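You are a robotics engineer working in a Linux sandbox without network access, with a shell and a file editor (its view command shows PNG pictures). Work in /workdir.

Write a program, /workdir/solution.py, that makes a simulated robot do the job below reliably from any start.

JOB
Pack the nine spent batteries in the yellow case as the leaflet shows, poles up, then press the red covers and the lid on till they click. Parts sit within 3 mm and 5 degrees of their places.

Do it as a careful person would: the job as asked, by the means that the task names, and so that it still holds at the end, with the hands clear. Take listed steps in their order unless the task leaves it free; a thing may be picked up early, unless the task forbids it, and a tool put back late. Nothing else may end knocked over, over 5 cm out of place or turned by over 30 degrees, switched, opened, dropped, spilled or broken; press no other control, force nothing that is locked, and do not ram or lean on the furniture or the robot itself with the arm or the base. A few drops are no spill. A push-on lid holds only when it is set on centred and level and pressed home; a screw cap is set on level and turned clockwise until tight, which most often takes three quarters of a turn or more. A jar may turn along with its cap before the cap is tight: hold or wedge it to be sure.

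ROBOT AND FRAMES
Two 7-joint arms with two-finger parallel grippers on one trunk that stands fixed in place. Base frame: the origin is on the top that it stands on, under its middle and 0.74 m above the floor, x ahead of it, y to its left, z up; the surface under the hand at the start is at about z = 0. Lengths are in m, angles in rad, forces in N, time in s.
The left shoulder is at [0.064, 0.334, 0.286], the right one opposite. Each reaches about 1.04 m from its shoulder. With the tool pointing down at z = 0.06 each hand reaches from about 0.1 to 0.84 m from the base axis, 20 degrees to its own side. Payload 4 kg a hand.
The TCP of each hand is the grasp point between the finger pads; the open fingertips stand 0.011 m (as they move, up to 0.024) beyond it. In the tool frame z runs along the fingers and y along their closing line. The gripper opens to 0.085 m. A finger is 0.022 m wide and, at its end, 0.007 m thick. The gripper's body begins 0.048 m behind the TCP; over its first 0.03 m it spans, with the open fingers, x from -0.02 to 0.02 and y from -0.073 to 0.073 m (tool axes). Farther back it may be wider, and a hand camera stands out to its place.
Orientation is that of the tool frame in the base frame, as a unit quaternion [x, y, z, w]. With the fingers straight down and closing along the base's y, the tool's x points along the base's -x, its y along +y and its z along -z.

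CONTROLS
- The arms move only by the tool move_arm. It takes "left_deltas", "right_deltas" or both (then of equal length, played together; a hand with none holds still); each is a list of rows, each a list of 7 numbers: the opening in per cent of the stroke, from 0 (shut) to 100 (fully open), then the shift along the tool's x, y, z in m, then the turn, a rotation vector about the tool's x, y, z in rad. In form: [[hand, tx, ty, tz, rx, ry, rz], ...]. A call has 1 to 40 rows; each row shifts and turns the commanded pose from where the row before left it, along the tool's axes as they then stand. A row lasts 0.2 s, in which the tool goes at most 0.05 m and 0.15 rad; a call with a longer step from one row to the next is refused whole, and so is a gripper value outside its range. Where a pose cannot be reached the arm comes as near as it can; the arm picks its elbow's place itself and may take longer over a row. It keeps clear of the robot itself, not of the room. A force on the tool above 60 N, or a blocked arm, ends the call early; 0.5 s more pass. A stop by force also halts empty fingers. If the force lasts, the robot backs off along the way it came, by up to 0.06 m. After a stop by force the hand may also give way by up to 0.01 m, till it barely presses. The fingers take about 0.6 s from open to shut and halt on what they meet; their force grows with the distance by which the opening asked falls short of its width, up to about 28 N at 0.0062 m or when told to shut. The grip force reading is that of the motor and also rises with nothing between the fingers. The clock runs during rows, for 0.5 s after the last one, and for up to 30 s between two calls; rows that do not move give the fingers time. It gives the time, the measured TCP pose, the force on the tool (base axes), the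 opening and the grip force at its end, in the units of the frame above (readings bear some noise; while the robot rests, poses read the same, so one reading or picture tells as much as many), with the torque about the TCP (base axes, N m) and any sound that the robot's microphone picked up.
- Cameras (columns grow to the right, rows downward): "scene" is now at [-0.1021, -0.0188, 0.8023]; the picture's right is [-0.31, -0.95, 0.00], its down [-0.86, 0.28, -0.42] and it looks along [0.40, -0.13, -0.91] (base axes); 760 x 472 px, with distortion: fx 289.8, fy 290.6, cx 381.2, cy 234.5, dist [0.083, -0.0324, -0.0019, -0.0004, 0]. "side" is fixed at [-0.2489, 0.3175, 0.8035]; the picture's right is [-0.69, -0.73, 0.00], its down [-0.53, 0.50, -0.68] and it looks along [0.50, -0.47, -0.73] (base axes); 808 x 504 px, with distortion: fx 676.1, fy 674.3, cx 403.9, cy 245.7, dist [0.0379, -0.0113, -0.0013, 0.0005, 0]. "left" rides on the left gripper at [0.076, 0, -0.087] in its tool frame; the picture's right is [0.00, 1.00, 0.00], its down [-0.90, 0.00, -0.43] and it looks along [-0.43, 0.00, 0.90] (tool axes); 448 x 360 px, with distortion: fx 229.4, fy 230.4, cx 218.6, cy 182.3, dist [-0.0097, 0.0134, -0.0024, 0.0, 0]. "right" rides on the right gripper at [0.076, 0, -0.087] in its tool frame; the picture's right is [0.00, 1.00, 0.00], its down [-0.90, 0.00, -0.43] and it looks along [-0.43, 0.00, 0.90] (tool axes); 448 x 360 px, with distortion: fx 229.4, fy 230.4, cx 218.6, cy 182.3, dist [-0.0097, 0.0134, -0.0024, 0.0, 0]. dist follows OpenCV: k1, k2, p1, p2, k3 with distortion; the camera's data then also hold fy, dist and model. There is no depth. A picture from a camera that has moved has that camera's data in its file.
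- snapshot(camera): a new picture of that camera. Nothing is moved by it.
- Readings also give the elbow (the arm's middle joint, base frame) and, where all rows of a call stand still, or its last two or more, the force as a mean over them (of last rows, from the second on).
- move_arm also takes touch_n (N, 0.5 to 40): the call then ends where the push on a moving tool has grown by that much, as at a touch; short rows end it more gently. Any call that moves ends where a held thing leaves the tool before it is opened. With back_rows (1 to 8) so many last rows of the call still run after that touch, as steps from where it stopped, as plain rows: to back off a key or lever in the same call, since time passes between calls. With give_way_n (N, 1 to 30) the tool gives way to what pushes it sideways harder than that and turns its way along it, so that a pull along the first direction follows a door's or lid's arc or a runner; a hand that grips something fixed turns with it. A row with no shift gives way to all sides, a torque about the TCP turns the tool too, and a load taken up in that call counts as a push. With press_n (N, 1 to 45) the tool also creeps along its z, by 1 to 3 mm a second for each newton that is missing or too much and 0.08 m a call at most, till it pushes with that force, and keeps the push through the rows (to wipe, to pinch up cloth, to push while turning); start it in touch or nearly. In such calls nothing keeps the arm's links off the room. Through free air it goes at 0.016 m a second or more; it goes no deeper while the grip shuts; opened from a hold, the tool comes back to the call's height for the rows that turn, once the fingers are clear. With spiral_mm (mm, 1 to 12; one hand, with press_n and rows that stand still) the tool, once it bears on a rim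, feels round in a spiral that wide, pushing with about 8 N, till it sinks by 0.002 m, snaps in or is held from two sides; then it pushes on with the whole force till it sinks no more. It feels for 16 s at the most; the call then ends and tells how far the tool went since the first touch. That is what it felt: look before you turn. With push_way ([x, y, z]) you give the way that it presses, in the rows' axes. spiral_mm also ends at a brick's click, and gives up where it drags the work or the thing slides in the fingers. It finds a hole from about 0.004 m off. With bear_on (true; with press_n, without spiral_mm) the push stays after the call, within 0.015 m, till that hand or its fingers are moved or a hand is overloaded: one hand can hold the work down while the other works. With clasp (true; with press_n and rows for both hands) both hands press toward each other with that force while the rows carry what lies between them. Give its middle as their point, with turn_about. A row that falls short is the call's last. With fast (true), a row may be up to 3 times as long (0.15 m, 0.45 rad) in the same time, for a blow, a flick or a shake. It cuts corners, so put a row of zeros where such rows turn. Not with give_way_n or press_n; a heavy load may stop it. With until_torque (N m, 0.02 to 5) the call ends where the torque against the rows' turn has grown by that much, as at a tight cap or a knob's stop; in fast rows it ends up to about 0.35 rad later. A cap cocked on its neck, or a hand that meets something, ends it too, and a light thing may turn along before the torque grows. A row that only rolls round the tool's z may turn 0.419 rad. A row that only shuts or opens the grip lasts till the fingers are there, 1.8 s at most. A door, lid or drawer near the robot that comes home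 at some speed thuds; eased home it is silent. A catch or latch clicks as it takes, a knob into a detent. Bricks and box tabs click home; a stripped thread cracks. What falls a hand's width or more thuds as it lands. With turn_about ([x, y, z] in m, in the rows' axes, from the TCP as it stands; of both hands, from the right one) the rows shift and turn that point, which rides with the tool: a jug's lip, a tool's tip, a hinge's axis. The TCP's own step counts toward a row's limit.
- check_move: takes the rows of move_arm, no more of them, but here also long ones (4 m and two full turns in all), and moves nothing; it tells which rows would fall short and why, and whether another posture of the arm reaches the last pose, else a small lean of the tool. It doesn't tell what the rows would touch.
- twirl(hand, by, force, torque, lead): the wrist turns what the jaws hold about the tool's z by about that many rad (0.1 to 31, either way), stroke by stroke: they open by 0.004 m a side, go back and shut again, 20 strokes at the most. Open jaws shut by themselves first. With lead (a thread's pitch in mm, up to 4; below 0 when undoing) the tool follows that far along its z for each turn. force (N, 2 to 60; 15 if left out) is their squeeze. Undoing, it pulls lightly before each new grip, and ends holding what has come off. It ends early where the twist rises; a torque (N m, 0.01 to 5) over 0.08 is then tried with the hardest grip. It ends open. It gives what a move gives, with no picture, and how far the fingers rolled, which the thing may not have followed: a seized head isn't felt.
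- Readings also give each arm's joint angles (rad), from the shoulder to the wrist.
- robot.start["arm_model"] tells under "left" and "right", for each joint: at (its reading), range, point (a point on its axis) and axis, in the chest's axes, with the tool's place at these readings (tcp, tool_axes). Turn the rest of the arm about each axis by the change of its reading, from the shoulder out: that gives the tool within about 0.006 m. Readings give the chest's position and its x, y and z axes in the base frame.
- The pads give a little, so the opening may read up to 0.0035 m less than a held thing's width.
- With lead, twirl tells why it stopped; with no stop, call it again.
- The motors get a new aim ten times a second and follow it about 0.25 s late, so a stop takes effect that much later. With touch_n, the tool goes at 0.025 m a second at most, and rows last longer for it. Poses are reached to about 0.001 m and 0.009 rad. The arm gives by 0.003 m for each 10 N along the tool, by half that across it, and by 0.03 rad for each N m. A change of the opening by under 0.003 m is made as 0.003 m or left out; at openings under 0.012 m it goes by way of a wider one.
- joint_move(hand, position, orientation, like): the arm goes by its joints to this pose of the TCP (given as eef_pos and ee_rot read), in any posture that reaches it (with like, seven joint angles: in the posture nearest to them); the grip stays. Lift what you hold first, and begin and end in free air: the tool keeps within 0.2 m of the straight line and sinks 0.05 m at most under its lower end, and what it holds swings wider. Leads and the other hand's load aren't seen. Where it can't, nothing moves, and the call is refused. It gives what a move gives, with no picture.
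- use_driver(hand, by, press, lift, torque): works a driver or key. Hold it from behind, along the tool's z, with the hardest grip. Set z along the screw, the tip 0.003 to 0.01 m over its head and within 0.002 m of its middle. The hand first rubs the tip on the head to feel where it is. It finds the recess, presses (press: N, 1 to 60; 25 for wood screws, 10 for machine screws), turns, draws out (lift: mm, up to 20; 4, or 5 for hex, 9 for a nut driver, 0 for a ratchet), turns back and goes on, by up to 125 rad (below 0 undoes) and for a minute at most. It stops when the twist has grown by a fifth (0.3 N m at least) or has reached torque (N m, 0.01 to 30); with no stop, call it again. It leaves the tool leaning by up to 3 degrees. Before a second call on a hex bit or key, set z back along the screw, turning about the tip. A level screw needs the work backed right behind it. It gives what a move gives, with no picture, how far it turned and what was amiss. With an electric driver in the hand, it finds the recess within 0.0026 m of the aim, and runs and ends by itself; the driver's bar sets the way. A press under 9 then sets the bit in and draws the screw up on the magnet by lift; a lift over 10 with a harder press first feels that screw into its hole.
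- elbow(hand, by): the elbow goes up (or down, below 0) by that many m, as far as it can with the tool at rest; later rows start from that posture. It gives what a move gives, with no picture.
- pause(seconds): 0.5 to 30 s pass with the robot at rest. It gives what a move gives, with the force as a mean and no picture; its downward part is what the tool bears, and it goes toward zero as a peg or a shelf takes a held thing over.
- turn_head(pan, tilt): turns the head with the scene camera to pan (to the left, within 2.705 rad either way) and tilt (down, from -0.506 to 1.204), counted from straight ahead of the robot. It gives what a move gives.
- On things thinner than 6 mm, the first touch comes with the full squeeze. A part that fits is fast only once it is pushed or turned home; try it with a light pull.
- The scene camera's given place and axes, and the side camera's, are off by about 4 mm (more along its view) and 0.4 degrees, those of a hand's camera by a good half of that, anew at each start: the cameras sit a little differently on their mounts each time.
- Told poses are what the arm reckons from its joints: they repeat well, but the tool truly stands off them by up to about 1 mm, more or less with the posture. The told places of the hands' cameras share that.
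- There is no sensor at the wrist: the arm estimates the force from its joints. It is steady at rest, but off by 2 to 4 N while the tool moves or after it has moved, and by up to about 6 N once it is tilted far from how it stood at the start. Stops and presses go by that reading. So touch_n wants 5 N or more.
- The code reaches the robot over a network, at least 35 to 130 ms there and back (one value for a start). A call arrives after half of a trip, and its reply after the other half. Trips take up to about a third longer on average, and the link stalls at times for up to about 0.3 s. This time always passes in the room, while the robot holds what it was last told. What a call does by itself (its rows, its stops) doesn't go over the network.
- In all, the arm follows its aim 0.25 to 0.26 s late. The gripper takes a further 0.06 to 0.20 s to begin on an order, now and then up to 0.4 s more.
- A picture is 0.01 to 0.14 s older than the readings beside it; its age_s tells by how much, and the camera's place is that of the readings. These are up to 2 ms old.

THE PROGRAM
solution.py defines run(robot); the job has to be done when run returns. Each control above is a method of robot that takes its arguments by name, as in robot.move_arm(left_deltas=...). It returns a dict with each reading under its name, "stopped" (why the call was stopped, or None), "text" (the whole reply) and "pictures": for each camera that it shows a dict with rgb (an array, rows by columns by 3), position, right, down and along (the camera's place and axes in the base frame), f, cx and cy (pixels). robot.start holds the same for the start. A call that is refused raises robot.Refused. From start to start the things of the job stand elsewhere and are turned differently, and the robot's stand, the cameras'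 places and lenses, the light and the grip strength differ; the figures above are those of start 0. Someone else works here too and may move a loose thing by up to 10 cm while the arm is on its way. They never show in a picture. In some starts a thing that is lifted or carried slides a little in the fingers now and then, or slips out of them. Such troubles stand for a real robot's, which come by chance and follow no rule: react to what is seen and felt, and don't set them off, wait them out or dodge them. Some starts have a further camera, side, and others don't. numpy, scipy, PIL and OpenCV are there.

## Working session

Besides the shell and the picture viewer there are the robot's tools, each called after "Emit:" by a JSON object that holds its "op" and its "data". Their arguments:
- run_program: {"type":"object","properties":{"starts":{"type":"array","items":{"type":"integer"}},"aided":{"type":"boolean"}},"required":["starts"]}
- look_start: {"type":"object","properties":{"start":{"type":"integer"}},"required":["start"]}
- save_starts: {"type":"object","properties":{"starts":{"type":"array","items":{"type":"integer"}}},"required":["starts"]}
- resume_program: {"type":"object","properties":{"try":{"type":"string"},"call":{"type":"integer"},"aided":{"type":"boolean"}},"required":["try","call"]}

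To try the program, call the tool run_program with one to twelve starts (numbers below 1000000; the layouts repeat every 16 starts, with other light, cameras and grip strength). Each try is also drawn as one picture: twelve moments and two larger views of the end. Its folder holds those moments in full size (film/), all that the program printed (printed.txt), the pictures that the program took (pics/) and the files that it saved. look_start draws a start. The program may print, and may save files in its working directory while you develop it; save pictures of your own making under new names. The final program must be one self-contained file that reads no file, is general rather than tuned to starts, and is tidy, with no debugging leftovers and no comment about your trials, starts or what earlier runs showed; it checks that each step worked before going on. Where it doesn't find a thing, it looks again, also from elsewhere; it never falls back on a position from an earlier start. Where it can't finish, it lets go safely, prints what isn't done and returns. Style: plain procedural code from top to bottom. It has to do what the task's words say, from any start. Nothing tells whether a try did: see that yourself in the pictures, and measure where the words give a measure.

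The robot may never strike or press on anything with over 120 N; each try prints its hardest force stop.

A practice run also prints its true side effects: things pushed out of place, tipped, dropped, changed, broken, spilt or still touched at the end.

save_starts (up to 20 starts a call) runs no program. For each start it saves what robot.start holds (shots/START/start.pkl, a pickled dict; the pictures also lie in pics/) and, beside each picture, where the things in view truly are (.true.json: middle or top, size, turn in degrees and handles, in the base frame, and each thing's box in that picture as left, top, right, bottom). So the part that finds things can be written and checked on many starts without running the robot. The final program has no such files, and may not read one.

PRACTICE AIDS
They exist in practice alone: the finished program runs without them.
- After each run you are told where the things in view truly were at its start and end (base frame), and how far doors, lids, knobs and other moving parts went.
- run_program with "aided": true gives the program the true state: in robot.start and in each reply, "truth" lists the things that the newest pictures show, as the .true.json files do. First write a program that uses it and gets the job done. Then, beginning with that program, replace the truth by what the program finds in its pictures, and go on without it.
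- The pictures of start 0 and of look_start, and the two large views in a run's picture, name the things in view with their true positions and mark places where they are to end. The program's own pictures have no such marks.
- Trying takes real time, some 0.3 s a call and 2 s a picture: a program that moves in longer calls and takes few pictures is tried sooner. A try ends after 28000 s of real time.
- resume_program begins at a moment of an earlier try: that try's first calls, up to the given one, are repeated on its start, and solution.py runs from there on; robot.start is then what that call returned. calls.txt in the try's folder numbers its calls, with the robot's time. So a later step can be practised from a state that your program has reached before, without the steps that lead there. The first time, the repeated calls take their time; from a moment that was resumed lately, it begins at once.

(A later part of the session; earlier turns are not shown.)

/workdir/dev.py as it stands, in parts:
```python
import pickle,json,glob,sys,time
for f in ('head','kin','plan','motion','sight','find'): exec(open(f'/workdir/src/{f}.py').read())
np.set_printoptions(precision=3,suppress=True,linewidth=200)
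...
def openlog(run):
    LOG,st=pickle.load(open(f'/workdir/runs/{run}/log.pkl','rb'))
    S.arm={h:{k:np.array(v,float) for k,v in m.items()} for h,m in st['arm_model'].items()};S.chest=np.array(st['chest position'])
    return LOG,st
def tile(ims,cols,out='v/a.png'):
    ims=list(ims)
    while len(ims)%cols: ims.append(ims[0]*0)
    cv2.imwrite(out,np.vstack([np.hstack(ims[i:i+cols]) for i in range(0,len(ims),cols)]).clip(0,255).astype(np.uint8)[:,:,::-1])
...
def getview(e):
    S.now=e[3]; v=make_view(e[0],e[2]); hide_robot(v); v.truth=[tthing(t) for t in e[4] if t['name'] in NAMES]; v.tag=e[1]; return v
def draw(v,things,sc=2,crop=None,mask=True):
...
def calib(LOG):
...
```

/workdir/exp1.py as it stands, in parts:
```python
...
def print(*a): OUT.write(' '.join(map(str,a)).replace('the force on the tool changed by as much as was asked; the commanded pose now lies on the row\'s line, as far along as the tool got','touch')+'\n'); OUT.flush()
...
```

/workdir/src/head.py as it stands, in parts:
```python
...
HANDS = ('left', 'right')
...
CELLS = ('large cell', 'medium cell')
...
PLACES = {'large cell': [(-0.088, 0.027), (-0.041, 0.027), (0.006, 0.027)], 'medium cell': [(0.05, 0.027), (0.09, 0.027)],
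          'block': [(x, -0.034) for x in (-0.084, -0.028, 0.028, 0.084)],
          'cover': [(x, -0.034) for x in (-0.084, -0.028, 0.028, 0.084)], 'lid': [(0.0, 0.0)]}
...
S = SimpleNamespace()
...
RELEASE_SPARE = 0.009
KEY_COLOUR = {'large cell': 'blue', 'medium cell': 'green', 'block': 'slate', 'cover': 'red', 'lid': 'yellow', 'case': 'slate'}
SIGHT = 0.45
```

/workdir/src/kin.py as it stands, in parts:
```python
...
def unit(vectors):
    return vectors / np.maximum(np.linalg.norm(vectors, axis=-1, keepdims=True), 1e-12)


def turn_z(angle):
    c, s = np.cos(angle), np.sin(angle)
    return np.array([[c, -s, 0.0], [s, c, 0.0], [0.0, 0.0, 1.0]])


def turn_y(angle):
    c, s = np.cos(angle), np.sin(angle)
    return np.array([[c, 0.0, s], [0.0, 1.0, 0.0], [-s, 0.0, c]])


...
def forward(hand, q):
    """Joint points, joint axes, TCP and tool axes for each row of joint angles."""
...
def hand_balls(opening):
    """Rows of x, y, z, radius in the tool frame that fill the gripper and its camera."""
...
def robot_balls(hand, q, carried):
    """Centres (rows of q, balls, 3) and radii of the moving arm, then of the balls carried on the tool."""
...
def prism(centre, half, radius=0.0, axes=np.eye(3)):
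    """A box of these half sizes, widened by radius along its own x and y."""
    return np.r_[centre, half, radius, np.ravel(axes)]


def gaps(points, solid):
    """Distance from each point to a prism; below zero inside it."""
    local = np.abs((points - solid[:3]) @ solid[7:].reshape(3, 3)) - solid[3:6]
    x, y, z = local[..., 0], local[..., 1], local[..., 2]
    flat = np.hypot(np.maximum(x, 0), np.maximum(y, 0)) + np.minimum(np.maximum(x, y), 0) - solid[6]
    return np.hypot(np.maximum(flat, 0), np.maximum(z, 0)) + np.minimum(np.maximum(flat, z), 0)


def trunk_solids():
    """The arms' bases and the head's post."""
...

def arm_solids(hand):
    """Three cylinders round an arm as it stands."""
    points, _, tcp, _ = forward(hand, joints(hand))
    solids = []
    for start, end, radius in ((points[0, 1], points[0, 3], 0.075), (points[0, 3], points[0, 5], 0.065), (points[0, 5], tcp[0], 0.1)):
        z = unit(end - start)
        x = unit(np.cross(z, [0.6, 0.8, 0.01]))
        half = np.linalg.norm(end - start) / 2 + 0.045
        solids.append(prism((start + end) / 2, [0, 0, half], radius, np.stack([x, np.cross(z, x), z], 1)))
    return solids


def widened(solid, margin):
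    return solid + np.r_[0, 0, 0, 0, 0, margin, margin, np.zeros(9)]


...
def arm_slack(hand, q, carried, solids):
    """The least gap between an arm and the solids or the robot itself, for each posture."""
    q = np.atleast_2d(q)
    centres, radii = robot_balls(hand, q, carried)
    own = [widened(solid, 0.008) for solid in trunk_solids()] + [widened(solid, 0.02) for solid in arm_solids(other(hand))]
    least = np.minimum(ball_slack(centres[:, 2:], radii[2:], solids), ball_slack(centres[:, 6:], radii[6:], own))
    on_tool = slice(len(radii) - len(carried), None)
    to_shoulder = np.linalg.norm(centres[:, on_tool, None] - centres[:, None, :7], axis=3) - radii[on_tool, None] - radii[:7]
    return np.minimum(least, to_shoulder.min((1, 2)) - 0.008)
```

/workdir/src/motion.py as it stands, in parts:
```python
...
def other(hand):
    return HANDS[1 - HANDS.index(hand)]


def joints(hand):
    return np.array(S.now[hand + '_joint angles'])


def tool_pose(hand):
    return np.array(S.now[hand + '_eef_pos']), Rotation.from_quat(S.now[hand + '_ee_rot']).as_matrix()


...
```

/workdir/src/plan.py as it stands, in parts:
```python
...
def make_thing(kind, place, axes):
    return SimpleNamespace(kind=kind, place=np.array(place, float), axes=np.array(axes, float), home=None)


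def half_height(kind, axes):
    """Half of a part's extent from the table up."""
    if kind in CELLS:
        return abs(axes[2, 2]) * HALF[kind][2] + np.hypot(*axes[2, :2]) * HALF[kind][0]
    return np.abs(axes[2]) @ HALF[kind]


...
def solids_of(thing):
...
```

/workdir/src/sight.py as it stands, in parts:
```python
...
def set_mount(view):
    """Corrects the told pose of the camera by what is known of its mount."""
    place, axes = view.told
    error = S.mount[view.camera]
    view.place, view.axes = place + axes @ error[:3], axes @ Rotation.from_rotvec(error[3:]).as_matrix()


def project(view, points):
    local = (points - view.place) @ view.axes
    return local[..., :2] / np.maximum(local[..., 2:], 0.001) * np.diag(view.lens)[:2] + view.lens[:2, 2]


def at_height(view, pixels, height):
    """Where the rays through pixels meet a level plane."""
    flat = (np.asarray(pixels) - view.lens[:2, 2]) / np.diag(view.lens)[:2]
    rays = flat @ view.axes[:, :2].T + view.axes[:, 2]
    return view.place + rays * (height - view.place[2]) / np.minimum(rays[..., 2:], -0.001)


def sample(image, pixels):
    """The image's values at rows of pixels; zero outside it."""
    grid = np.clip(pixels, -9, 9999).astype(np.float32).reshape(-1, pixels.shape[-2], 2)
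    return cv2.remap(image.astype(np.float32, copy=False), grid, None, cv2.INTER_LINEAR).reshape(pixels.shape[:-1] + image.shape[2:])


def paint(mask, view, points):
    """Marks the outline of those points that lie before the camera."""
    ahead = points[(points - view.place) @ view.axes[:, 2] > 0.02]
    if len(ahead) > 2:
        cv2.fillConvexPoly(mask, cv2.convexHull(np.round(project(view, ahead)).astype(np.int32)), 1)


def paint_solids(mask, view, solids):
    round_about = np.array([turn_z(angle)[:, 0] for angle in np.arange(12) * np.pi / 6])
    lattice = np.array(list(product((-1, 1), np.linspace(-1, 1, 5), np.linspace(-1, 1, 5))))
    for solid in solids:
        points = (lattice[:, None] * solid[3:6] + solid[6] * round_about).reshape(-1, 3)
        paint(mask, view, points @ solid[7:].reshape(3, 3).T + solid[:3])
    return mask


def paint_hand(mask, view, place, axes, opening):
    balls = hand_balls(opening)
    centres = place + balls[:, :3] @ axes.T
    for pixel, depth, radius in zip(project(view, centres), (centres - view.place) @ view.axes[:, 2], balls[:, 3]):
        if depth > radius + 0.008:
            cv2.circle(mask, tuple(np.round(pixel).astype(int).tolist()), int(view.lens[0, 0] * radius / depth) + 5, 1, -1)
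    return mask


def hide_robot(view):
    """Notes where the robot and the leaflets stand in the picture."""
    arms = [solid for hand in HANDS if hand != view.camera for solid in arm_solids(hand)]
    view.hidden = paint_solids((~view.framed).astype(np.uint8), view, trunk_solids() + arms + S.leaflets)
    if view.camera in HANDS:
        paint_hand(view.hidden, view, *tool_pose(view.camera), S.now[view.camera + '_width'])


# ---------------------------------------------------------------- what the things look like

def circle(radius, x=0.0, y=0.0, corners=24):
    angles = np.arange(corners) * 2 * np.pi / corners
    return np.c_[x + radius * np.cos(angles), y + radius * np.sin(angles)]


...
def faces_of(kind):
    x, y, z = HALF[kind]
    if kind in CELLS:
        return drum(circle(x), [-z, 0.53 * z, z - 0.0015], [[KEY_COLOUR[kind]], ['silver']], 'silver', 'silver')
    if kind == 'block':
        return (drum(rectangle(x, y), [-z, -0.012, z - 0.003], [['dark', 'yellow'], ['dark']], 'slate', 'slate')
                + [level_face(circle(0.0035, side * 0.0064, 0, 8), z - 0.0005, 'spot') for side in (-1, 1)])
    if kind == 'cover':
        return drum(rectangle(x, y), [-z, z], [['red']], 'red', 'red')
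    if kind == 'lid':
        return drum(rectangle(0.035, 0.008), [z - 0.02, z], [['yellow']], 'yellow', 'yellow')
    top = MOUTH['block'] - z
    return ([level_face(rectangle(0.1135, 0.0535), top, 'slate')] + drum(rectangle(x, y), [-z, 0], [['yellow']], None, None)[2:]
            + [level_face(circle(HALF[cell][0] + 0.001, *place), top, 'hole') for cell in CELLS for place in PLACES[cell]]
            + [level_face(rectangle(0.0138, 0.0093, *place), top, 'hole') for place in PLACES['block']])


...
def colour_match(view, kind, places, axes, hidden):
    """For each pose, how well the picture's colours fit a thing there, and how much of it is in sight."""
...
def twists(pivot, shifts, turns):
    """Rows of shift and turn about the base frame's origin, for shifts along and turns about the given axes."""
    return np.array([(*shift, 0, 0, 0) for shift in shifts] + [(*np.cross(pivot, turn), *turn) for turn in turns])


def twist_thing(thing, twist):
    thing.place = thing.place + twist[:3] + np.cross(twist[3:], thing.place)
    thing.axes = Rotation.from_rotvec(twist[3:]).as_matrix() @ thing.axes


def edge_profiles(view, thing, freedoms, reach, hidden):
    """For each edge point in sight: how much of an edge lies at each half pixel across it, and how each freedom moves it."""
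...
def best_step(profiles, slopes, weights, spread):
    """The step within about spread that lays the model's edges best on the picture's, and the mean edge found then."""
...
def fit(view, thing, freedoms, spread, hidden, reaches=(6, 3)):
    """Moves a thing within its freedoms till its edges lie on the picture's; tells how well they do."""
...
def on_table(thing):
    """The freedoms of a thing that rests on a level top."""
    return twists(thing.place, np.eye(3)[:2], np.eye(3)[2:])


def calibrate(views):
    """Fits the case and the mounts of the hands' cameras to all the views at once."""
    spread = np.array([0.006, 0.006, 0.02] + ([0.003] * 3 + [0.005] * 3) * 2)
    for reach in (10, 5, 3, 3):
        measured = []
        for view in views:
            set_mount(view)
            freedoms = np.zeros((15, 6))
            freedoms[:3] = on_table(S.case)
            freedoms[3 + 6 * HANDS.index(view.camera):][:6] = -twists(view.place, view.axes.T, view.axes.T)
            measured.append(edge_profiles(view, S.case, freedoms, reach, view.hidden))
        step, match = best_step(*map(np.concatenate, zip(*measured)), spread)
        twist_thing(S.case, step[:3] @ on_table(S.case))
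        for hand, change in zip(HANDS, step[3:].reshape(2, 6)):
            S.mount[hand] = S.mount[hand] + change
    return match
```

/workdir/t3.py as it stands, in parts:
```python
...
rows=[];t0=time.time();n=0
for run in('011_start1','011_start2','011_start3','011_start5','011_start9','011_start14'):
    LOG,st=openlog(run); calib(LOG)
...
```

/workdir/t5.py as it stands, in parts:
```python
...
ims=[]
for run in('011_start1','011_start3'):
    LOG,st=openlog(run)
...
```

View /workdir/v/a.png

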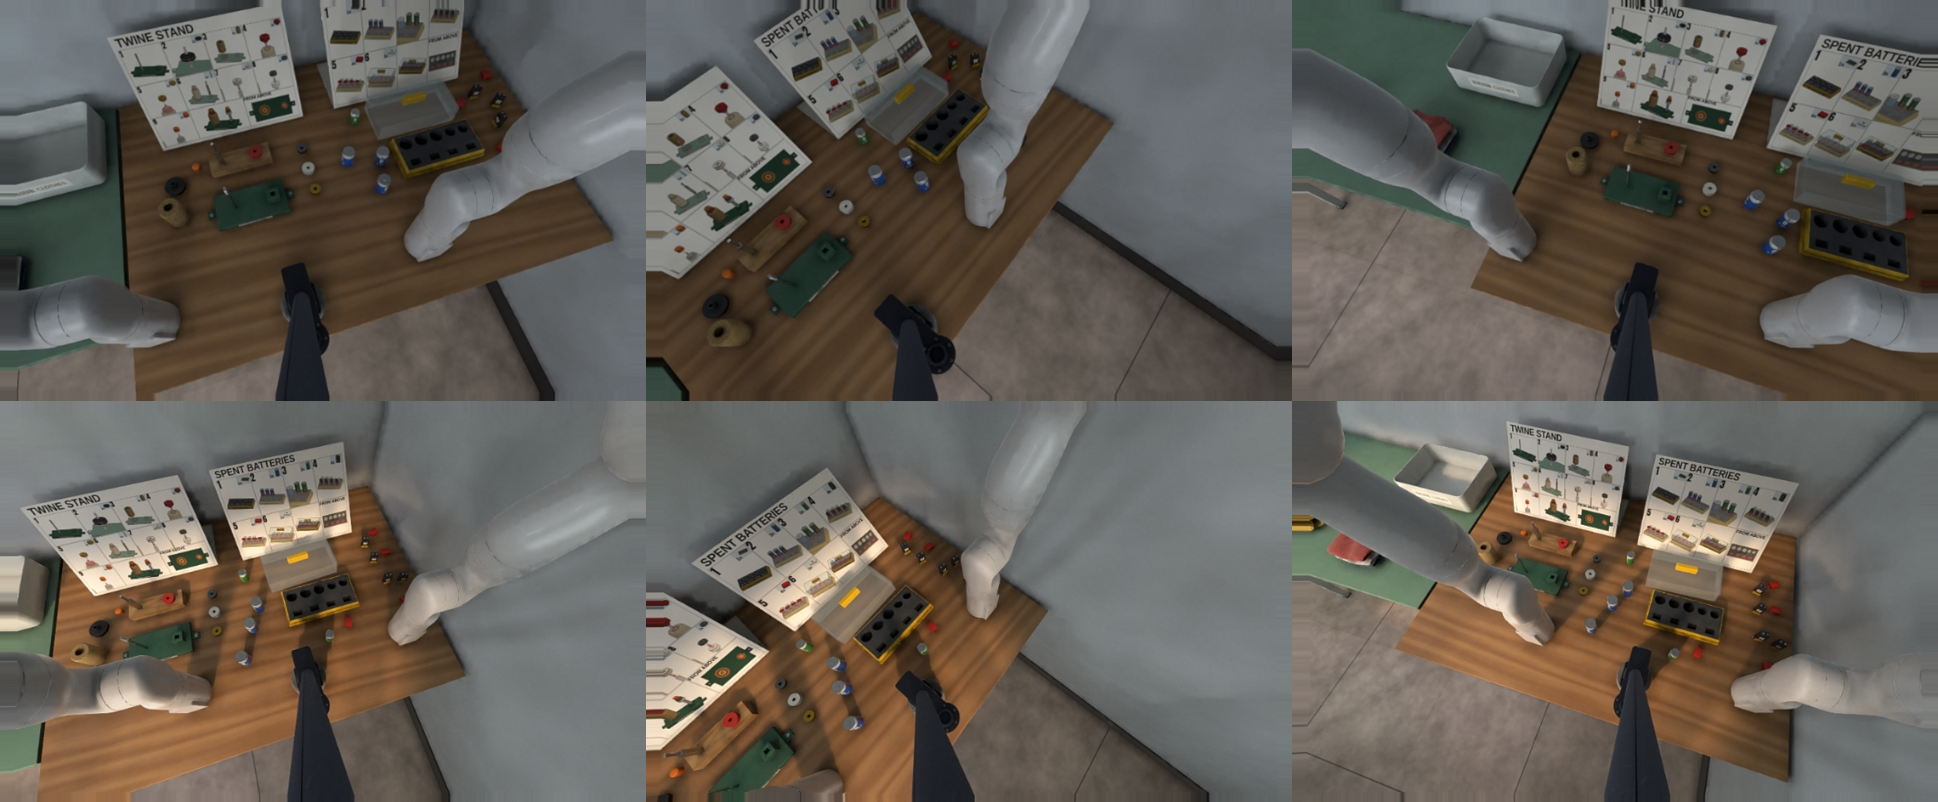

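View /workdir/v/b.png

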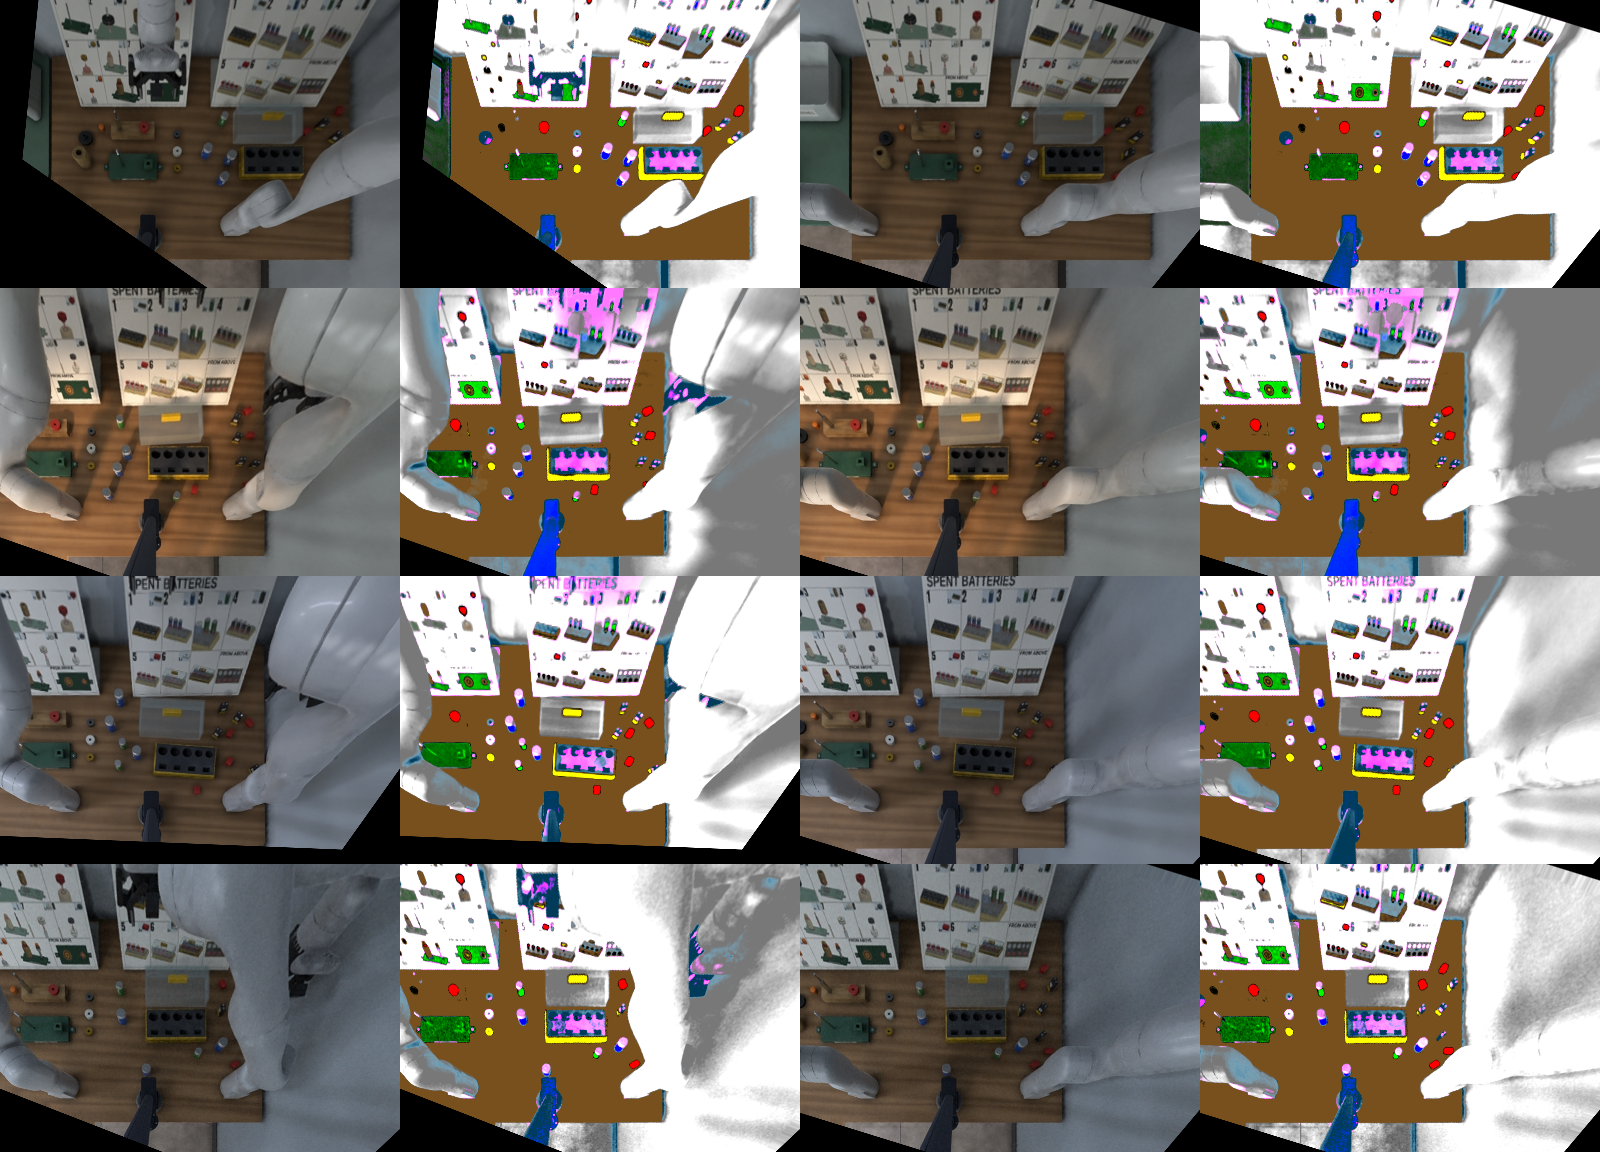

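```bash
cd /workdir; cat > src/find.py <<'E'
# ---------------------------------------------------------------- finding things

def rests(kind):
    """The ways in which a thing can rest on a level top, upright first."""
    tips = [np.eye(3), turn_y(np.pi), turn_y(np.pi / 2), turn_y(np.pi / 2) @ turn_z(np.pi / 2)]
    return tips[:1 if kind in ('case', 'lid') else 3 if kind in CELLS else 4]


def blobs(view, kind, hidden):
    """The middle pixels of the patches that have a thing's colour and about its size."""
    found = []
    for colour in SEED_COLOURS[kind]:
        mask = cv2.morphologyEx(((view.colour[colour] > 0.5) & (hidden == 0)).astype(np.uint8), cv2.MORPH_OPEN, np.ones((2, 2), np.uint8))
        _, _, stats, middles = cv2.connectedComponentsWithStats(mask)
        places = at_height(view, middles[1:], MARK_HEIGHT[kind])
        distance = np.linalg.norm(places - view.place, axis=1)
        area = stats[1:, 4] * (distance / view.lens[0, 0]) ** 2
        least, most = (0.004, 0.06) if kind == 'case' else (0.00002 if colour == 'spot' else 0.00006, 0.005)
        fitting = (area > least) & (area < most) & (stats[1:, 4] > 8)
        if kind != 'case':
            fitting &= (distance < SIGHT) & in_work_zone(places)
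        found += list(middles[1:][fitting][np.argsort(-area[fitting])])
    return found


def judge(view, thing, hidden, spread=(0.003, 0.003, 0.08)):
    """Fits a resting thing to the picture and notes how well its edges and its colours agree with it."""
    count = 2 if thing.kind in CELLS and abs(thing.axes[2, 2]) > 0.9 else 3
    edges = fit(view, thing, on_table(thing)[:count], spread[:count], hidden)
    colours, sight = colour_match(view, thing.kind, thing.place[None], thing.axes[None], hidden)
    thing.match, thing.sight, thing.distance = edges * colours[0], sight[0], np.linalg.norm(thing.place - view.place)
    return thing.match


def best_poses(view, kind, place, rest, step, yaws, hidden):
    """For each yaw, the place of a small grid where a thing's colours fit best, and how well; best first."""
    tries = np.array(list(product(yaws, step * np.arange(-2, 3), step * np.arange(-2, 3))))
    places = place + np.c_[tries[:, 1:], np.zeros(len(tries))]
    colours, sight = colour_match(view, kind, places, Rotation.from_rotvec(tries[:, :1] * [0, 0, 1]).as_matrix() @ rest, hidden)
    scores = (colours * (sight + 1) / 2).reshape(len(yaws), 25)
    return [(places[25 * i + scores[i].argmax()], yaws[i], scores[i].max()) for i in np.argsort(-scores.max(1))]


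def locate(view, kind, pixel, rest, floor, hidden):
    """The thing that best explains a patch, resting in the given way."""
    height, step = floor + half_height(kind, rest), 0.02 if kind == 'case' else 0.007
    place = at_height(view, pixel, floor + MARK_HEIGHT[kind] if rest[2, 2] > 0.5 else height) * [1, 1, 0] + [0, 0, height]
    standing = abs(rest[2, 2]) > 0.5
    yaws = np.arange(1 if standing and kind in CELLS else 12 if standing and kind != 'case' else 24) * np.pi / 12
    found = [make_thing(kind, place, rest)]
    for start, yaw, score in best_poses(view, kind, place, rest, step, yaws, hidden)[:4]:
        if score > 0.25:
            start, yaw, _ = best_poses(view, kind, start, rest, 0.35 * step, yaw + np.array([0, -0.09, 0.09])[:len(yaws)], hidden)[0]
            found.append(make_thing(kind, start, turn_z(yaw) @ rest))
            judge(view, found[-1], hidden, (0.004, 0.004, 0.04) if kind == 'case' else (0.003, 0.003, 0.08))
    return max(found, key=lambda thing: thing.match)


def blocked(eye, points, solid):
    """Whether a solid stands between the eye and each point."""
    return gaps(points[:, None] + np.linspace(0.15, 1, 24)[:, None] ** 2 * (eye - points[:, None]), solid).min(1) < 0.002


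def screen(view, things):
    """The part of the picture that the robot, the leaflets and these things take up."""
    return paint_solids(view.hidden.copy(), view, [widened(solid, 0.002) for thing in things for solid in solids_of(thing)])


def screen_before(view, thing):
    """The part of the picture where something stands before a thing."""
    points = S.models[thing.kind].edges[0][::5] @ thing.axes.T + thing.place
    points = points[points[:, 2] > (0.034 if thing.home is not None else -1)]
    return screen(view, [front for front in S.things
                         if front is not thing and any(blocked(view.place, points, solid).any() for solid in solids_of(front))])


def forget(thing):
    S.things = [known for known in S.things if known is not thing]


def loose(kind):
    return [thing for thing in S.things if thing.kind == kind and thing.home is None]


def missing(kind):
    """How many parts of a kind are not accounted for."""
    return len(PLACES[kind]) - sum(thing.kind == kind and not thing.doubted for thing in S.things + S.held)


def track(view, thing):
    """Looks for a known loose part where it was last seen."""
    hidden, trial = screen_before(view, thing), make_thing(thing.kind, thing.place, thing.axes)
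    distance = np.linalg.norm(thing.place - view.place)
    if distance > SIGHT or colour_match(view, thing.kind, thing.place[None], thing.axes[None], hidden)[1][0] < 0.75:
        return
    points = S.models[thing.kind].patches[0] @ thing.axes.T + thing.place
    if judge(view, trial, hidden) > KNOWN_MATCH:
        thing.view, thing.doubted = view, False
        if distance < max(thing.distance, 0.25):
            thing.place, thing.axes, thing.match, thing.distance = trial.place, trial.axes, trial.match, distance
    elif sample(view.colour['wood'], project(view, points)).mean() > 0.8:
        forget(thing)
    elif distance < max(thing.distance, 0.3):
        thing.doubted = True


def discover(view, kind):
    """Adds the parts of a kind that explain patches for which no known thing stands."""
    hidden = screen(view, [thing for thing in S.things if not thing.doubted])
    for pixel in blobs(view, kind, hidden)[:12]:
        if hidden[int(pixel[1]), int(pixel[0])]:
            continue
        thing = locate(view, kind, pixel, np.eye(3), 0, hidden)
        if S.upset:
            tipped = [locate(view, kind, pixel, rest, 0, hidden) for rest in rests(kind)[1:]]
            thing = max([thing] + tipped, key=lambda found: found.match)
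        if thing.match > NEW_MATCH and thing.sight > 0.85:
            for known in S.things:
                if known.doubted and np.linalg.norm(known.place - thing.place) < 0.03:
                    forget(known)
            thing.view = view
            S.things.append(thing)
            paint_solids(hidden, view, [widened(solid, 0.002) for solid in solids_of(thing)])


def notice(view):
    """Brings the list of things and the map of what is still to be searched up to date with a picture."""
    for thing in [thing for kind in PLACES for thing in loose(kind)]:
        track(view, thing)
    for kind in ('lid', *CELLS, 'cover', 'block'):
        if missing(kind) > 0:
            discover(view, kind)
    free = cv2.erode(1 - screen(view, S.things), np.ones((5, 5), np.uint8)) * cv2.erode(1 - view.hidden, np.ones((51, 51), np.uint8))
    if len(S.unseen):
        near = np.linalg.norm(S.unseen - view.place, axis=1) < SIGHT - 0.08
        S.unseen = S.unseen[~(near & (sample(free, project(view, S.unseen)) * sample(free, project(view, S.unseen + [0, 0, 0.03])) > 0.5))]


def find_case(views, others):
    """The case as the best of these pictures shows it, or None."""
    found = [locate(view, 'case', pixel, np.eye(3), 0, hidden)
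             for view in views for hidden in [screen(view, others)] for pixel in blobs(view, 'case', hidden)]
    found = [case for case in found if case.match > KNOWN_MATCH and case.sight > 0.4]
    return max(found, key=lambda case: case.match * case.sight, default=None)


# ---------------------------------------------------------------- the room

def table_grid():
    x, y = np.meshgrid(np.arange(-0.13, 0.95, 0.005), np.arange(-1.1, 0.8, 0.005), indexing='ij')
    return np.dstack([x, y, np.zeros_like(x)])


def wood_map(views, grid):
    """Where the pictures show the bare top of the table."""
    seen = np.array([sample(1 - view.hidden, project(view, grid)) for view in views])
    wood = np.array([sample(view.colour['wood'], project(view, grid)) for view in views])
    return ((seen * wood).sum(0) > 0.5 * seen.sum(0) + 0.1).astype(np.uint8)


def commonest(values):
    """The middle of the densest band of values."""
    near = np.abs(values - values[:, None]) < 0.008
    return values[near[near.sum(1).argmax()]].mean()


def measure_room(views):
    """Finds the wall at the right, the wall at the back and the leaflets from where the table's wood ends."""
    grid = table_grid()
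    _, labels, stats, _ = cv2.connectedComponentsWithStats(wood_map(views, grid), connectivity=4)
    wood = (labels > 0) & (stats[labels, 4] > 300)
    if wood.sum() < 2000:
        raise Unfinished('the table is not in sight')
    xs, ys = grid[:, 0, 0], grid[0, :, 1]
    S.side_wall = commonest(ys[wood.argmax(1)][wood.any(1)]) - 0.0025
    depth = np.where(wood.any(0), xs[::-1][wood[::-1].argmax(0)] + 0.0025, xs[0])
    foot = commonest(depth[wood.any(0)])
    S.back_wall = max(np.percentile(depth, 98), foot + 0.2)
    ends = np.flatnonzero(np.diff(np.r_[0, (depth < foot + 0.015) & (ys > S.side_wall + 0.02), 0])).reshape(-1, 2) - [0, 1]
    slope = turn_y(-LEAFLET_SLOPE)
    S.leaflets = [prism([foot, (right + left) / 2, 0] + slope @ [0.164, 0, -0.1], [0.164, (left - right) / 2, 0.1], 0, slope)
                  for right, left in ys[ends] if left - right > 0.15]
    S.room = [prism([0, S.side_wall - 1, 1], [3, 1, 2]), prism([S.back_wall + 1, 0, 1], [1, 3, 2])] + S.leaflets


def in_work_zone(points):
    """Whether points lie on the part of the table round the case that belongs to this job."""
    offset = points - S.middle
    return ((np.abs(offset[:, :2]) < WORK_ZONE).all(1) & (points[:, 1] > S.side_wall)
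            & np.all([gaps(points * [1, 1, 0], solid) > 0 for solid in S.room + trunk_solids()], 0))


def map_table(views):
    """Notes the points of the work zone that are bare, and those that a hand's camera has yet to search."""
    grid = table_grid()
    bare = cv2.erode(wood_map(views, grid), np.ones((2, 2), np.uint8))[::2, ::2].ravel() > 0
    points = grid[::2, ::2].reshape(-1, 3)
    inside = in_work_zone(points) & np.all([gaps(points, solid) > 0.015 for solid in S.room + trunk_solids()], 0)
    S.bare, S.unseen = points[bare & inside], points[~bare & inside]
E
python3 - <<'E'
import re
def sub(f,a,b):
    s=open('src/'+f).read(); assert a in s,(f,a); open('src/'+f,'w').write(s.replace(a,b))
sub('head.py',"""KEY_COLOUR = {'large cell': 'blue', 'medium cell': 'green', 'block': 'slate', 'cover': 'red', 'lid': 'yellow', 'case': 'slate'}
SIGHT = 0.45
""","""# The colours by which a thing is first spotted, and about how high up it shows them.
SEED_COLOURS = {'large cell': ['blue'], 'medium cell': ['green'], 'block': ['spot', 'slate'], 'cover': ['red'], 'lid': ['yellow'], 'case': ['slate']}
MARK_HEIGHT = {'large cell': 0.028, 'medium cell': 0.023, 'block': 0.04, 'cover': 0.008, 'lid': 0.078, 'case': 0.032}
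SIGHT = 0.45
NEW_MATCH, KNOWN_MATCH = 0.3, 0.22
WORK_ZONE = 0.45
LEAFLET_SLOPE = 0.94
PARKED = np.array([0, -0.15, 0, 0.8, 0, 1.4, 0.0])
UP = np.array([0.0, 0.0, 1.0])


class Unfinished(Exception):
    \"\"\"The job cannot be carried on.\"\"\"


""")
sub('sight.py',"KEY_COLOUR[kind]]","SEED_COLOURS[kind][0]]")
sub('plan.py',"home=None)","home=None,\n                           match=0.0, sight=0.0, distance=1.0, view=None, doubted=False, failures=0)")
sub('kin.py','''def arm_solids(hand):
    """Three cylinders round an arm as it stands."""
    points, _, tcp, _ = forward(hand, joints(hand))''','''def arm_solids(hand, q):
    """Three cylinders round an arm."""
    points, _, tcp, _ = forward(hand, q)''')
sub('kin.py',"arm_solids(other(hand))]","arm_solids(other(hand), S.resting[other(hand)])]")
sub('sight.py',"for solid in arm_solids(hand)]","for solid in arm_solids(hand, joints(hand))]")
sub('sight.py','''    """Fits the case and the mounts of the hands' cameras to all the views at once."""
    spread = np.array([0.006, 0.006, 0.02] + ([0.003] * 3 + [0.005] * 3) * 2)''','''    """Fits the case and the mounts of the cameras to all the views at once."""
    cameras = list(S.mount)
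    spread = np.concatenate([[0.006, 0.006, 0.02]] + [np.repeat([0.003, 0.005] if camera in HANDS else [0.005, 0.007], 3) for camera in cameras])''')
sub('sight.py',"np.zeros((15, 6))","np.zeros((len(spread), 6))")
sub('sight.py',"HANDS.index(view.camera):]","cameras.index(view.camera):]")
sub('sight.py',"""for hand, change in zip(HANDS, step[3:].reshape(2, 6)):
            S.mount[hand] = S.mount[hand] + change
""","""for camera, change in zip(cameras, step[3:].reshape(-1, 6)):
            S.mount[camera] = S.mount[camera] + change
    for view in views:
        set_mount(view)
""")
E
sed -i "s/for f in ('head','kin','plan','motion','sight','find')/for f in ('head','kin','plan','motion','sight','find')/" dev.py
cat > t6.py <<'E'
exec(open('dev.py').read())
for run in('011_start1','011_start2','011_start3','011_start5','011_start9','011_start14'):
    LOG,st=openlog(run); S.leaflets=[]; V,m=calib(LOG); true=make_thing('case',S.case.place,S.case.axes)
    L=[t['centre'] for e in LOG for t in e[4] if 'leaflet' in t['name']][0]
    H=[getview(e) for e in LOG[1:4]]
    def rep(): return 'wall %.3f back %.3f'%(S.side_wall-L[1],S.back_wall-L[0]),[np.r_[s[0]-.164*np.cos(.94)-.1*np.sin(.94)-L[0],s[1]-s[4]-L[1],s[1]+s[4]-L[1]] for s in S.leaflets]
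    measure_room([getview(LOG[0])]); print(run,'first',rep()[0]); S.leaflets=[]
    measure_room(H); print('  ',*rep()); t=time.time()
    c=find_case(H,[]); print('  case',round(c.match,2),round(c.sight,2),(c.place-true.place)*1e3,np.degrees(np.arctan2(*(true.axes.T@c.axes)[[1,0],0])).round(1),round(time.time()-t,1))
    print('  ',calibrate(V+H),S.mount['scene']*1e3); measure_room(H); print('  ',*rep())
E
python3 t6.py
```

```text
Traceback (most recent call last):
  File "/workdir/t6.py", line 7, in <module>
    measure_room([getview(LOG[0])]); print(run,'first',rep()[0]); S.leaflets=[]
    ~~~~~~~~~~~~^^^^^^^^^^^^^^^^^^^
  File "<string>", line 173, in measure_room
Unfinished: the table is not in sight
```

```bash
cd /workdir; python3 - <<'E'
def sub(f,a,b):
    s=open('src/'+f).read(); assert a in s,(f,a); open('src/'+f,'w').write(s.replace(a,b))
sub('sight.py',"view, trunk_solids() + arms + S.leaflets)","view,\n                               [solid for solid in trunk_solids() if solid[2] < 0.7] + arms + S.leaflets)")
E
python3 t6.py; cat > t5.py <<'E'
exec(open('dev.py').read())
ims=[]
for run in('011_start1','011_start3'):
    LOG,st=openlog(run)
    for i in(0,1,2):
        v=getview(LOG[i]); ims.append(draw(v,[],.8))
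tile(ims,3)
E
python3 t5.py
```

```text
011_start1 first wall -0.339 back 0.096
   wall -0.340 back 0.096 [array([-0.104, -0.22 ,  0.205]), array([-0.104,  0.31 ,  0.735]), array([-0.104,  0.855,  1.25 ])]
  case 0.48 0.83 [-7.244 -1.479  0.   ] -0.6 0.4
   0.611453660938266 [-6.356  7.445  0.237 14.669  4.986 -3.881]
   wall -0.351 back 0.111 [array([-0.097, -0.22 ,  0.205]), array([-0.097,  0.31 ,  0.735]), array([-0.097,  0.86 ,  1.25 ])]
011_start2 first wall -0.213 back 0.105
   wall -0.347 back 0.111 [array([-0.095, -0.215,  0.215]), array([-0.095,  0.325,  0.74 ])]
  case 0.5 1.0 [0.931 1.644 0.   ] -0.1 0.4
   0.6552603043978766 [-0.24  24.575 -3.555 29.012  2.667  1.502]
   wall -0.354 back 0.126 [array([-0.089, -0.22 ,  0.21 ]), array([-0.089,  0.315,  0.745])]
011_start3 first wall -0.285 back 0.121
   wall -0.359 back 0.124 [array([-0.084, -0.221,  0.209]), array([-0.084,  0.299,  0.724])]
  case 0.47 1.0 [  2.995 -10.206   0.   ] 0.2 0.9
   0.6473533764670477 [  0.761  26.036 -14.443  22.638  -3.048   0.974]
   wall -0.359 back 0.139 [array([-0.084, -0.216,  0.214]), array([-0.084,  0.304,  0.739])]
011_start5 first wall -0.347 back 0.101
   wall -0.342 back 0.101 [array([-0.104, -0.205,  0.215]), array([-0.104,  0.35 ,  0.74 ])]
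  case 0.44 1.0 [-1.848  3.591  0.   ] 0.4 0.6
   0.6446153491386253 [  3.767  21.727 -13.364  30.547  -1.259   9.699]
   wall -0.354 back 0.126 [array([-0.088, -0.22 ,  0.21 ]), array([-0.088,  0.335,  0.75 ])]
011_start9 first wall 0.127 back 0.106
   wall -0.342 back 0.101 [array([-0.101, -0.21 ,  0.215]), array([-0.101,  0.32 ,  0.74 ])]
  case 0.42 1.0 [0.877 0.587 0.   ] -0.3 0.5
   0.6896790128211835 [  4.372  25.043 -10.67   31.654  -0.177  -1.329]
   wall -0.354 back 0.126 [array([-0.089, -0.22 ,  0.215]), array([-0.089,  0.32 ,  0.75 ])]
011_start14 first wall -0.246 back 0.106
   wall -0.317 back 0.106 [array([-0.1  , -0.213,  0.212]), array([-0.1  ,  0.382,  0.767])]
  case 0.51 1.0 [-4.552  0.019  0.   ] -0.1 0.6
   0.7015376971518983 [-0.768 25.027 -6.159 34.731 -2.693 -0.867]
   wall -0.321 back 0.128 [array([-0.088, -0.218,  0.212]), array([-0.088,  0.357,  0.782])]
```

View /workdir/v/a.png

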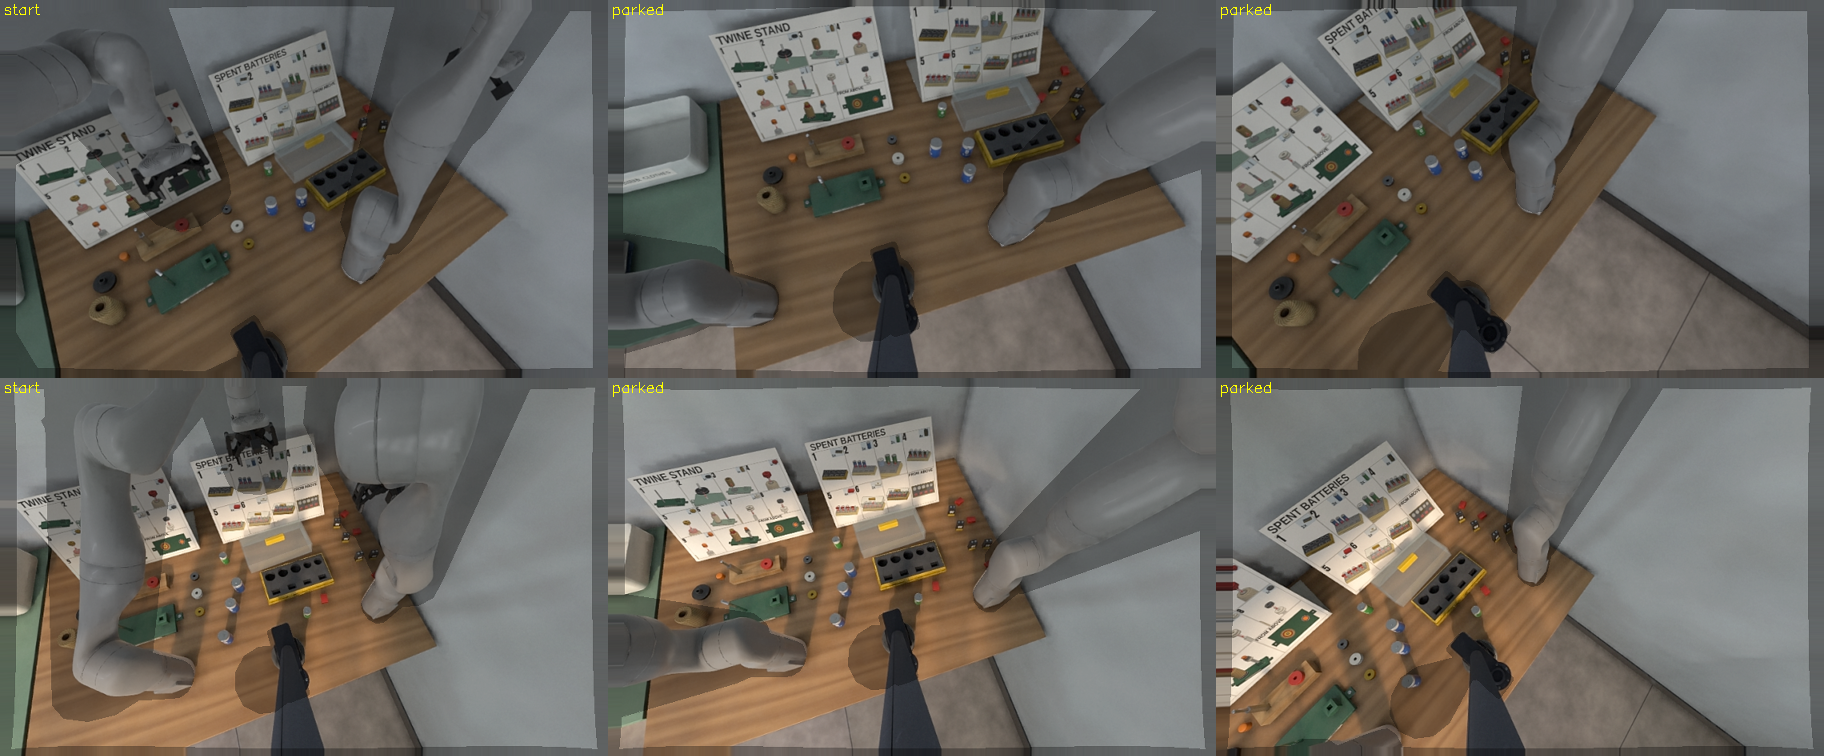

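```bash
cd /workdir; cat > ed.py <<'E'
def sub(f,a,b):
    s=open('/workdir/src/'+f).read(); assert s.count(a)>=1,(f,a); open('/workdir/src/'+f,'w').write(s.replace(a,b))
def cut(f,a,b,new):
    s=open('/workdir/src/'+f).read(); i=s.index(a); j=s.index(b,i) if b else len(s); open('/workdir/src/'+f,'w').write(s[:i]+new+s[j:])
E
python3 - <<'E'
from ed import *
cut('sight.py','def paint(mask','# ---------------------------------------------------------------- what the things','''def paint(mask, view, points):
    """Marks the outline of those points that lie before the camera."""
    ahead = points[(points - view.place) @ view.axes[:, 2] > (0.015 if view.camera in HANDS else 0.1)]
    if len(ahead) > 2:
        cv2.fillConvexPoly(mask, cv2.convexHull(np.round(project(view, ahead)).astype(np.int32)), 1)


def paint_solids(mask, view, solids):
    round_about = np.c_[circle(1, corners=12), np.zeros(12)]
    lattice = np.array(list(product((-1, 1), np.linspace(-1, 1, 5), np.linspace(-1, 1, 5))))
    for solid in solids:
        points = (lattice[:, None] * solid[3:6] + solid[6] * round_about).reshape(-1, 3)
        paint(mask, view, points @ solid[7:].reshape(3, 3).T + solid[:3])
    return mask


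def hide_robot(view):
    """Notes where the robot and the leaflets stand in the picture."""
    mask = paint_solids((~view.framed).astype(np.uint8), view, [solid for solid in trunk_solids() if solid[2] < 0.7] + S.leaflets)
    for hand in HANDS:
        balls = hand_balls(S.now[hand + '_width'])
        centres, radii = robot_balls(hand, joints(hand), balls)
        place, axes = tool_pose(hand)
        centres[0, -len(balls):] = place + balls[:, :3] @ axes.T
        for centre, radius in zip(centres[0], radii):
            if np.linalg.norm(centre - view.place) > radius + 0.01:
                side = unit(np.cross(centre - view.place, [0.01, 0.6, 0.8]))
                paint(mask, view, centre + circle(radius, corners=12) @ [side, np.cross(side, unit(centre - view.place))])
    view.hidden = cv2.dilate(mask, np.ones((7, 7), np.uint8))


''')
cut('sight.py','def calibrate',None,'''def calibrate(views):
    """Fits the case and the mounts of the hands' cameras to all the views at once."""
    spread = np.array([0.008, 0.008, 0.03] + ([0.003] * 3 + [0.005] * 3) * 2)
    for reach in (10, 5, 3, 3):
        measured = []
        for view in views:
            freedoms = np.zeros((15, 6))
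            freedoms[:3] = on_table(S.case)
            freedoms[3 + 6 * HANDS.index(view.camera):][:6] = -twists(view.place, view.axes.T, view.axes.T)
            measured.append(edge_profiles(view, S.case, freedoms, reach, view.hidden))
        step, match = best_step(*map(np.concatenate, zip(*measured)), spread)
        twist_thing(S.case, step[:3] @ on_table(S.case))
        for hand, change in zip(HANDS, step[3:].reshape(2, 6)):
            S.mount[hand] = S.mount[hand] + change
        for view in views:
            set_mount(view)
    return match
''')
sub('sight.py',"view.place, view.axes = place + axes @ error[:3], axes @ Rotation.from_rotvec(error[3:]).as_matrix()","view.place = place + (axes @ error[:3] if view.camera in HANDS else error[:3])\n    view.axes = axes @ Rotation.from_rotvec(error[3:]).as_matrix()")
sub('find.py',"sample(1 - view.hidden, project(view, grid))","sample(view.framed, project(view, grid))")
E
sed -i 's/print(.  .,calibrate(V+H),S.mount\[.scene.\]\*1e3); measure_room(H)/S.mount["scene"][:3]=true.place-c.place; [set_mount(v) for v in H]; measure_room(H)/' t6.py; python3 t6.py; cat > t5.py <<'E'
exec(open('dev.py').read())
ims=[]
LOG,st=openlog('011_start1')
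for i in(0,1): v=getview(LOG[i]); ims.append(cv2.resize(draw(v,[],.8),(560,450)))
for tag in('hover large cell','around block','shut cover','over medium cell'):
    ims.append(draw(getview([e for e in LOG if e[1]==tag][0]),[],1.25))
tile(ims,3)
E
python3 t5.py
```

```text
011_start1 first wall -0.339 back 0.096
   wall -0.339 back 0.096 [array([-0.104, -0.22 ,  0.205]), array([-0.104,  0.31 ,  0.735]), array([-0.104,  0.855,  1.25 ])]
  case 0.49 0.95 [-6.945 -0.97   0.   ] -0.6 0.4
   wall -0.338 back 0.106 [array([-0.099, -0.215,  0.19 ]), array([-0.099,  0.31 ,  0.735]), array([-0.099,  0.855,  1.25 ])]
011_start2 first wall -0.346 back 0.111
   wall -0.347 back 0.111 [array([-0.095, -0.215,  0.215]), array([-0.095,  0.325,  0.74 ])]
  case 0.5 1.0 [0.933 1.651 0.   ] -0.1 0.4
   wall -0.347 back 0.111 [array([-0.096, -0.215,  0.21 ]), array([-0.096,  0.32 ,  0.74 ])]
011_start3 first wall -0.359 back 0.124
   wall -0.359 back 0.124 [array([-0.084, -0.221,  0.209]), array([-0.084,  0.299,  0.724])]
  case 0.47 1.0 [  2.978 -10.216   0.   ] 0.2 1.0
   wall -0.349 back 0.124 [array([-0.088, -0.206,  0.219]), array([-0.088,  0.309,  0.734])]
011_start5 first wall -0.345 back 0.101
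   wall -0.342 back 0.101 [array([-0.104, -0.205,  0.215]), array([-0.104,  0.35 ,  0.74 ])]
  case 0.44 1.0 [-1.85   3.589  0.   ] 0.4 0.6
   wall -0.345 back 0.101 [array([-0.103, -0.21 ,  0.21 ]), array([-0.103,  0.35 ,  0.735])]
011_start9 first wall -0.208 back 0.106
   wall -0.342 back 0.101 [array([-0.101, -0.21 ,  0.215]), array([-0.101,  0.32 ,  0.74 ])]
  case 0.42 1.0 [0.88  0.585 0.   ] -0.3 0.5
   wall -0.342 back 0.101 [array([-0.102, -0.21 ,  0.215]), array([-0.102,  0.32 ,  0.74 ])]
011_start14 first wall -0.319 back 0.106
   wall -0.317 back 0.106 [array([-0.1  , -0.213,  0.212]), array([-0.1  ,  0.382,  0.767])]
  case 0.51 1.0 [-4.537  0.023  0.   ] -0.1 0.6
   wall -0.317 back 0.111 [array([-0.095, -0.213,  0.212]), array([-0.095,  0.382,  0.767])]
```

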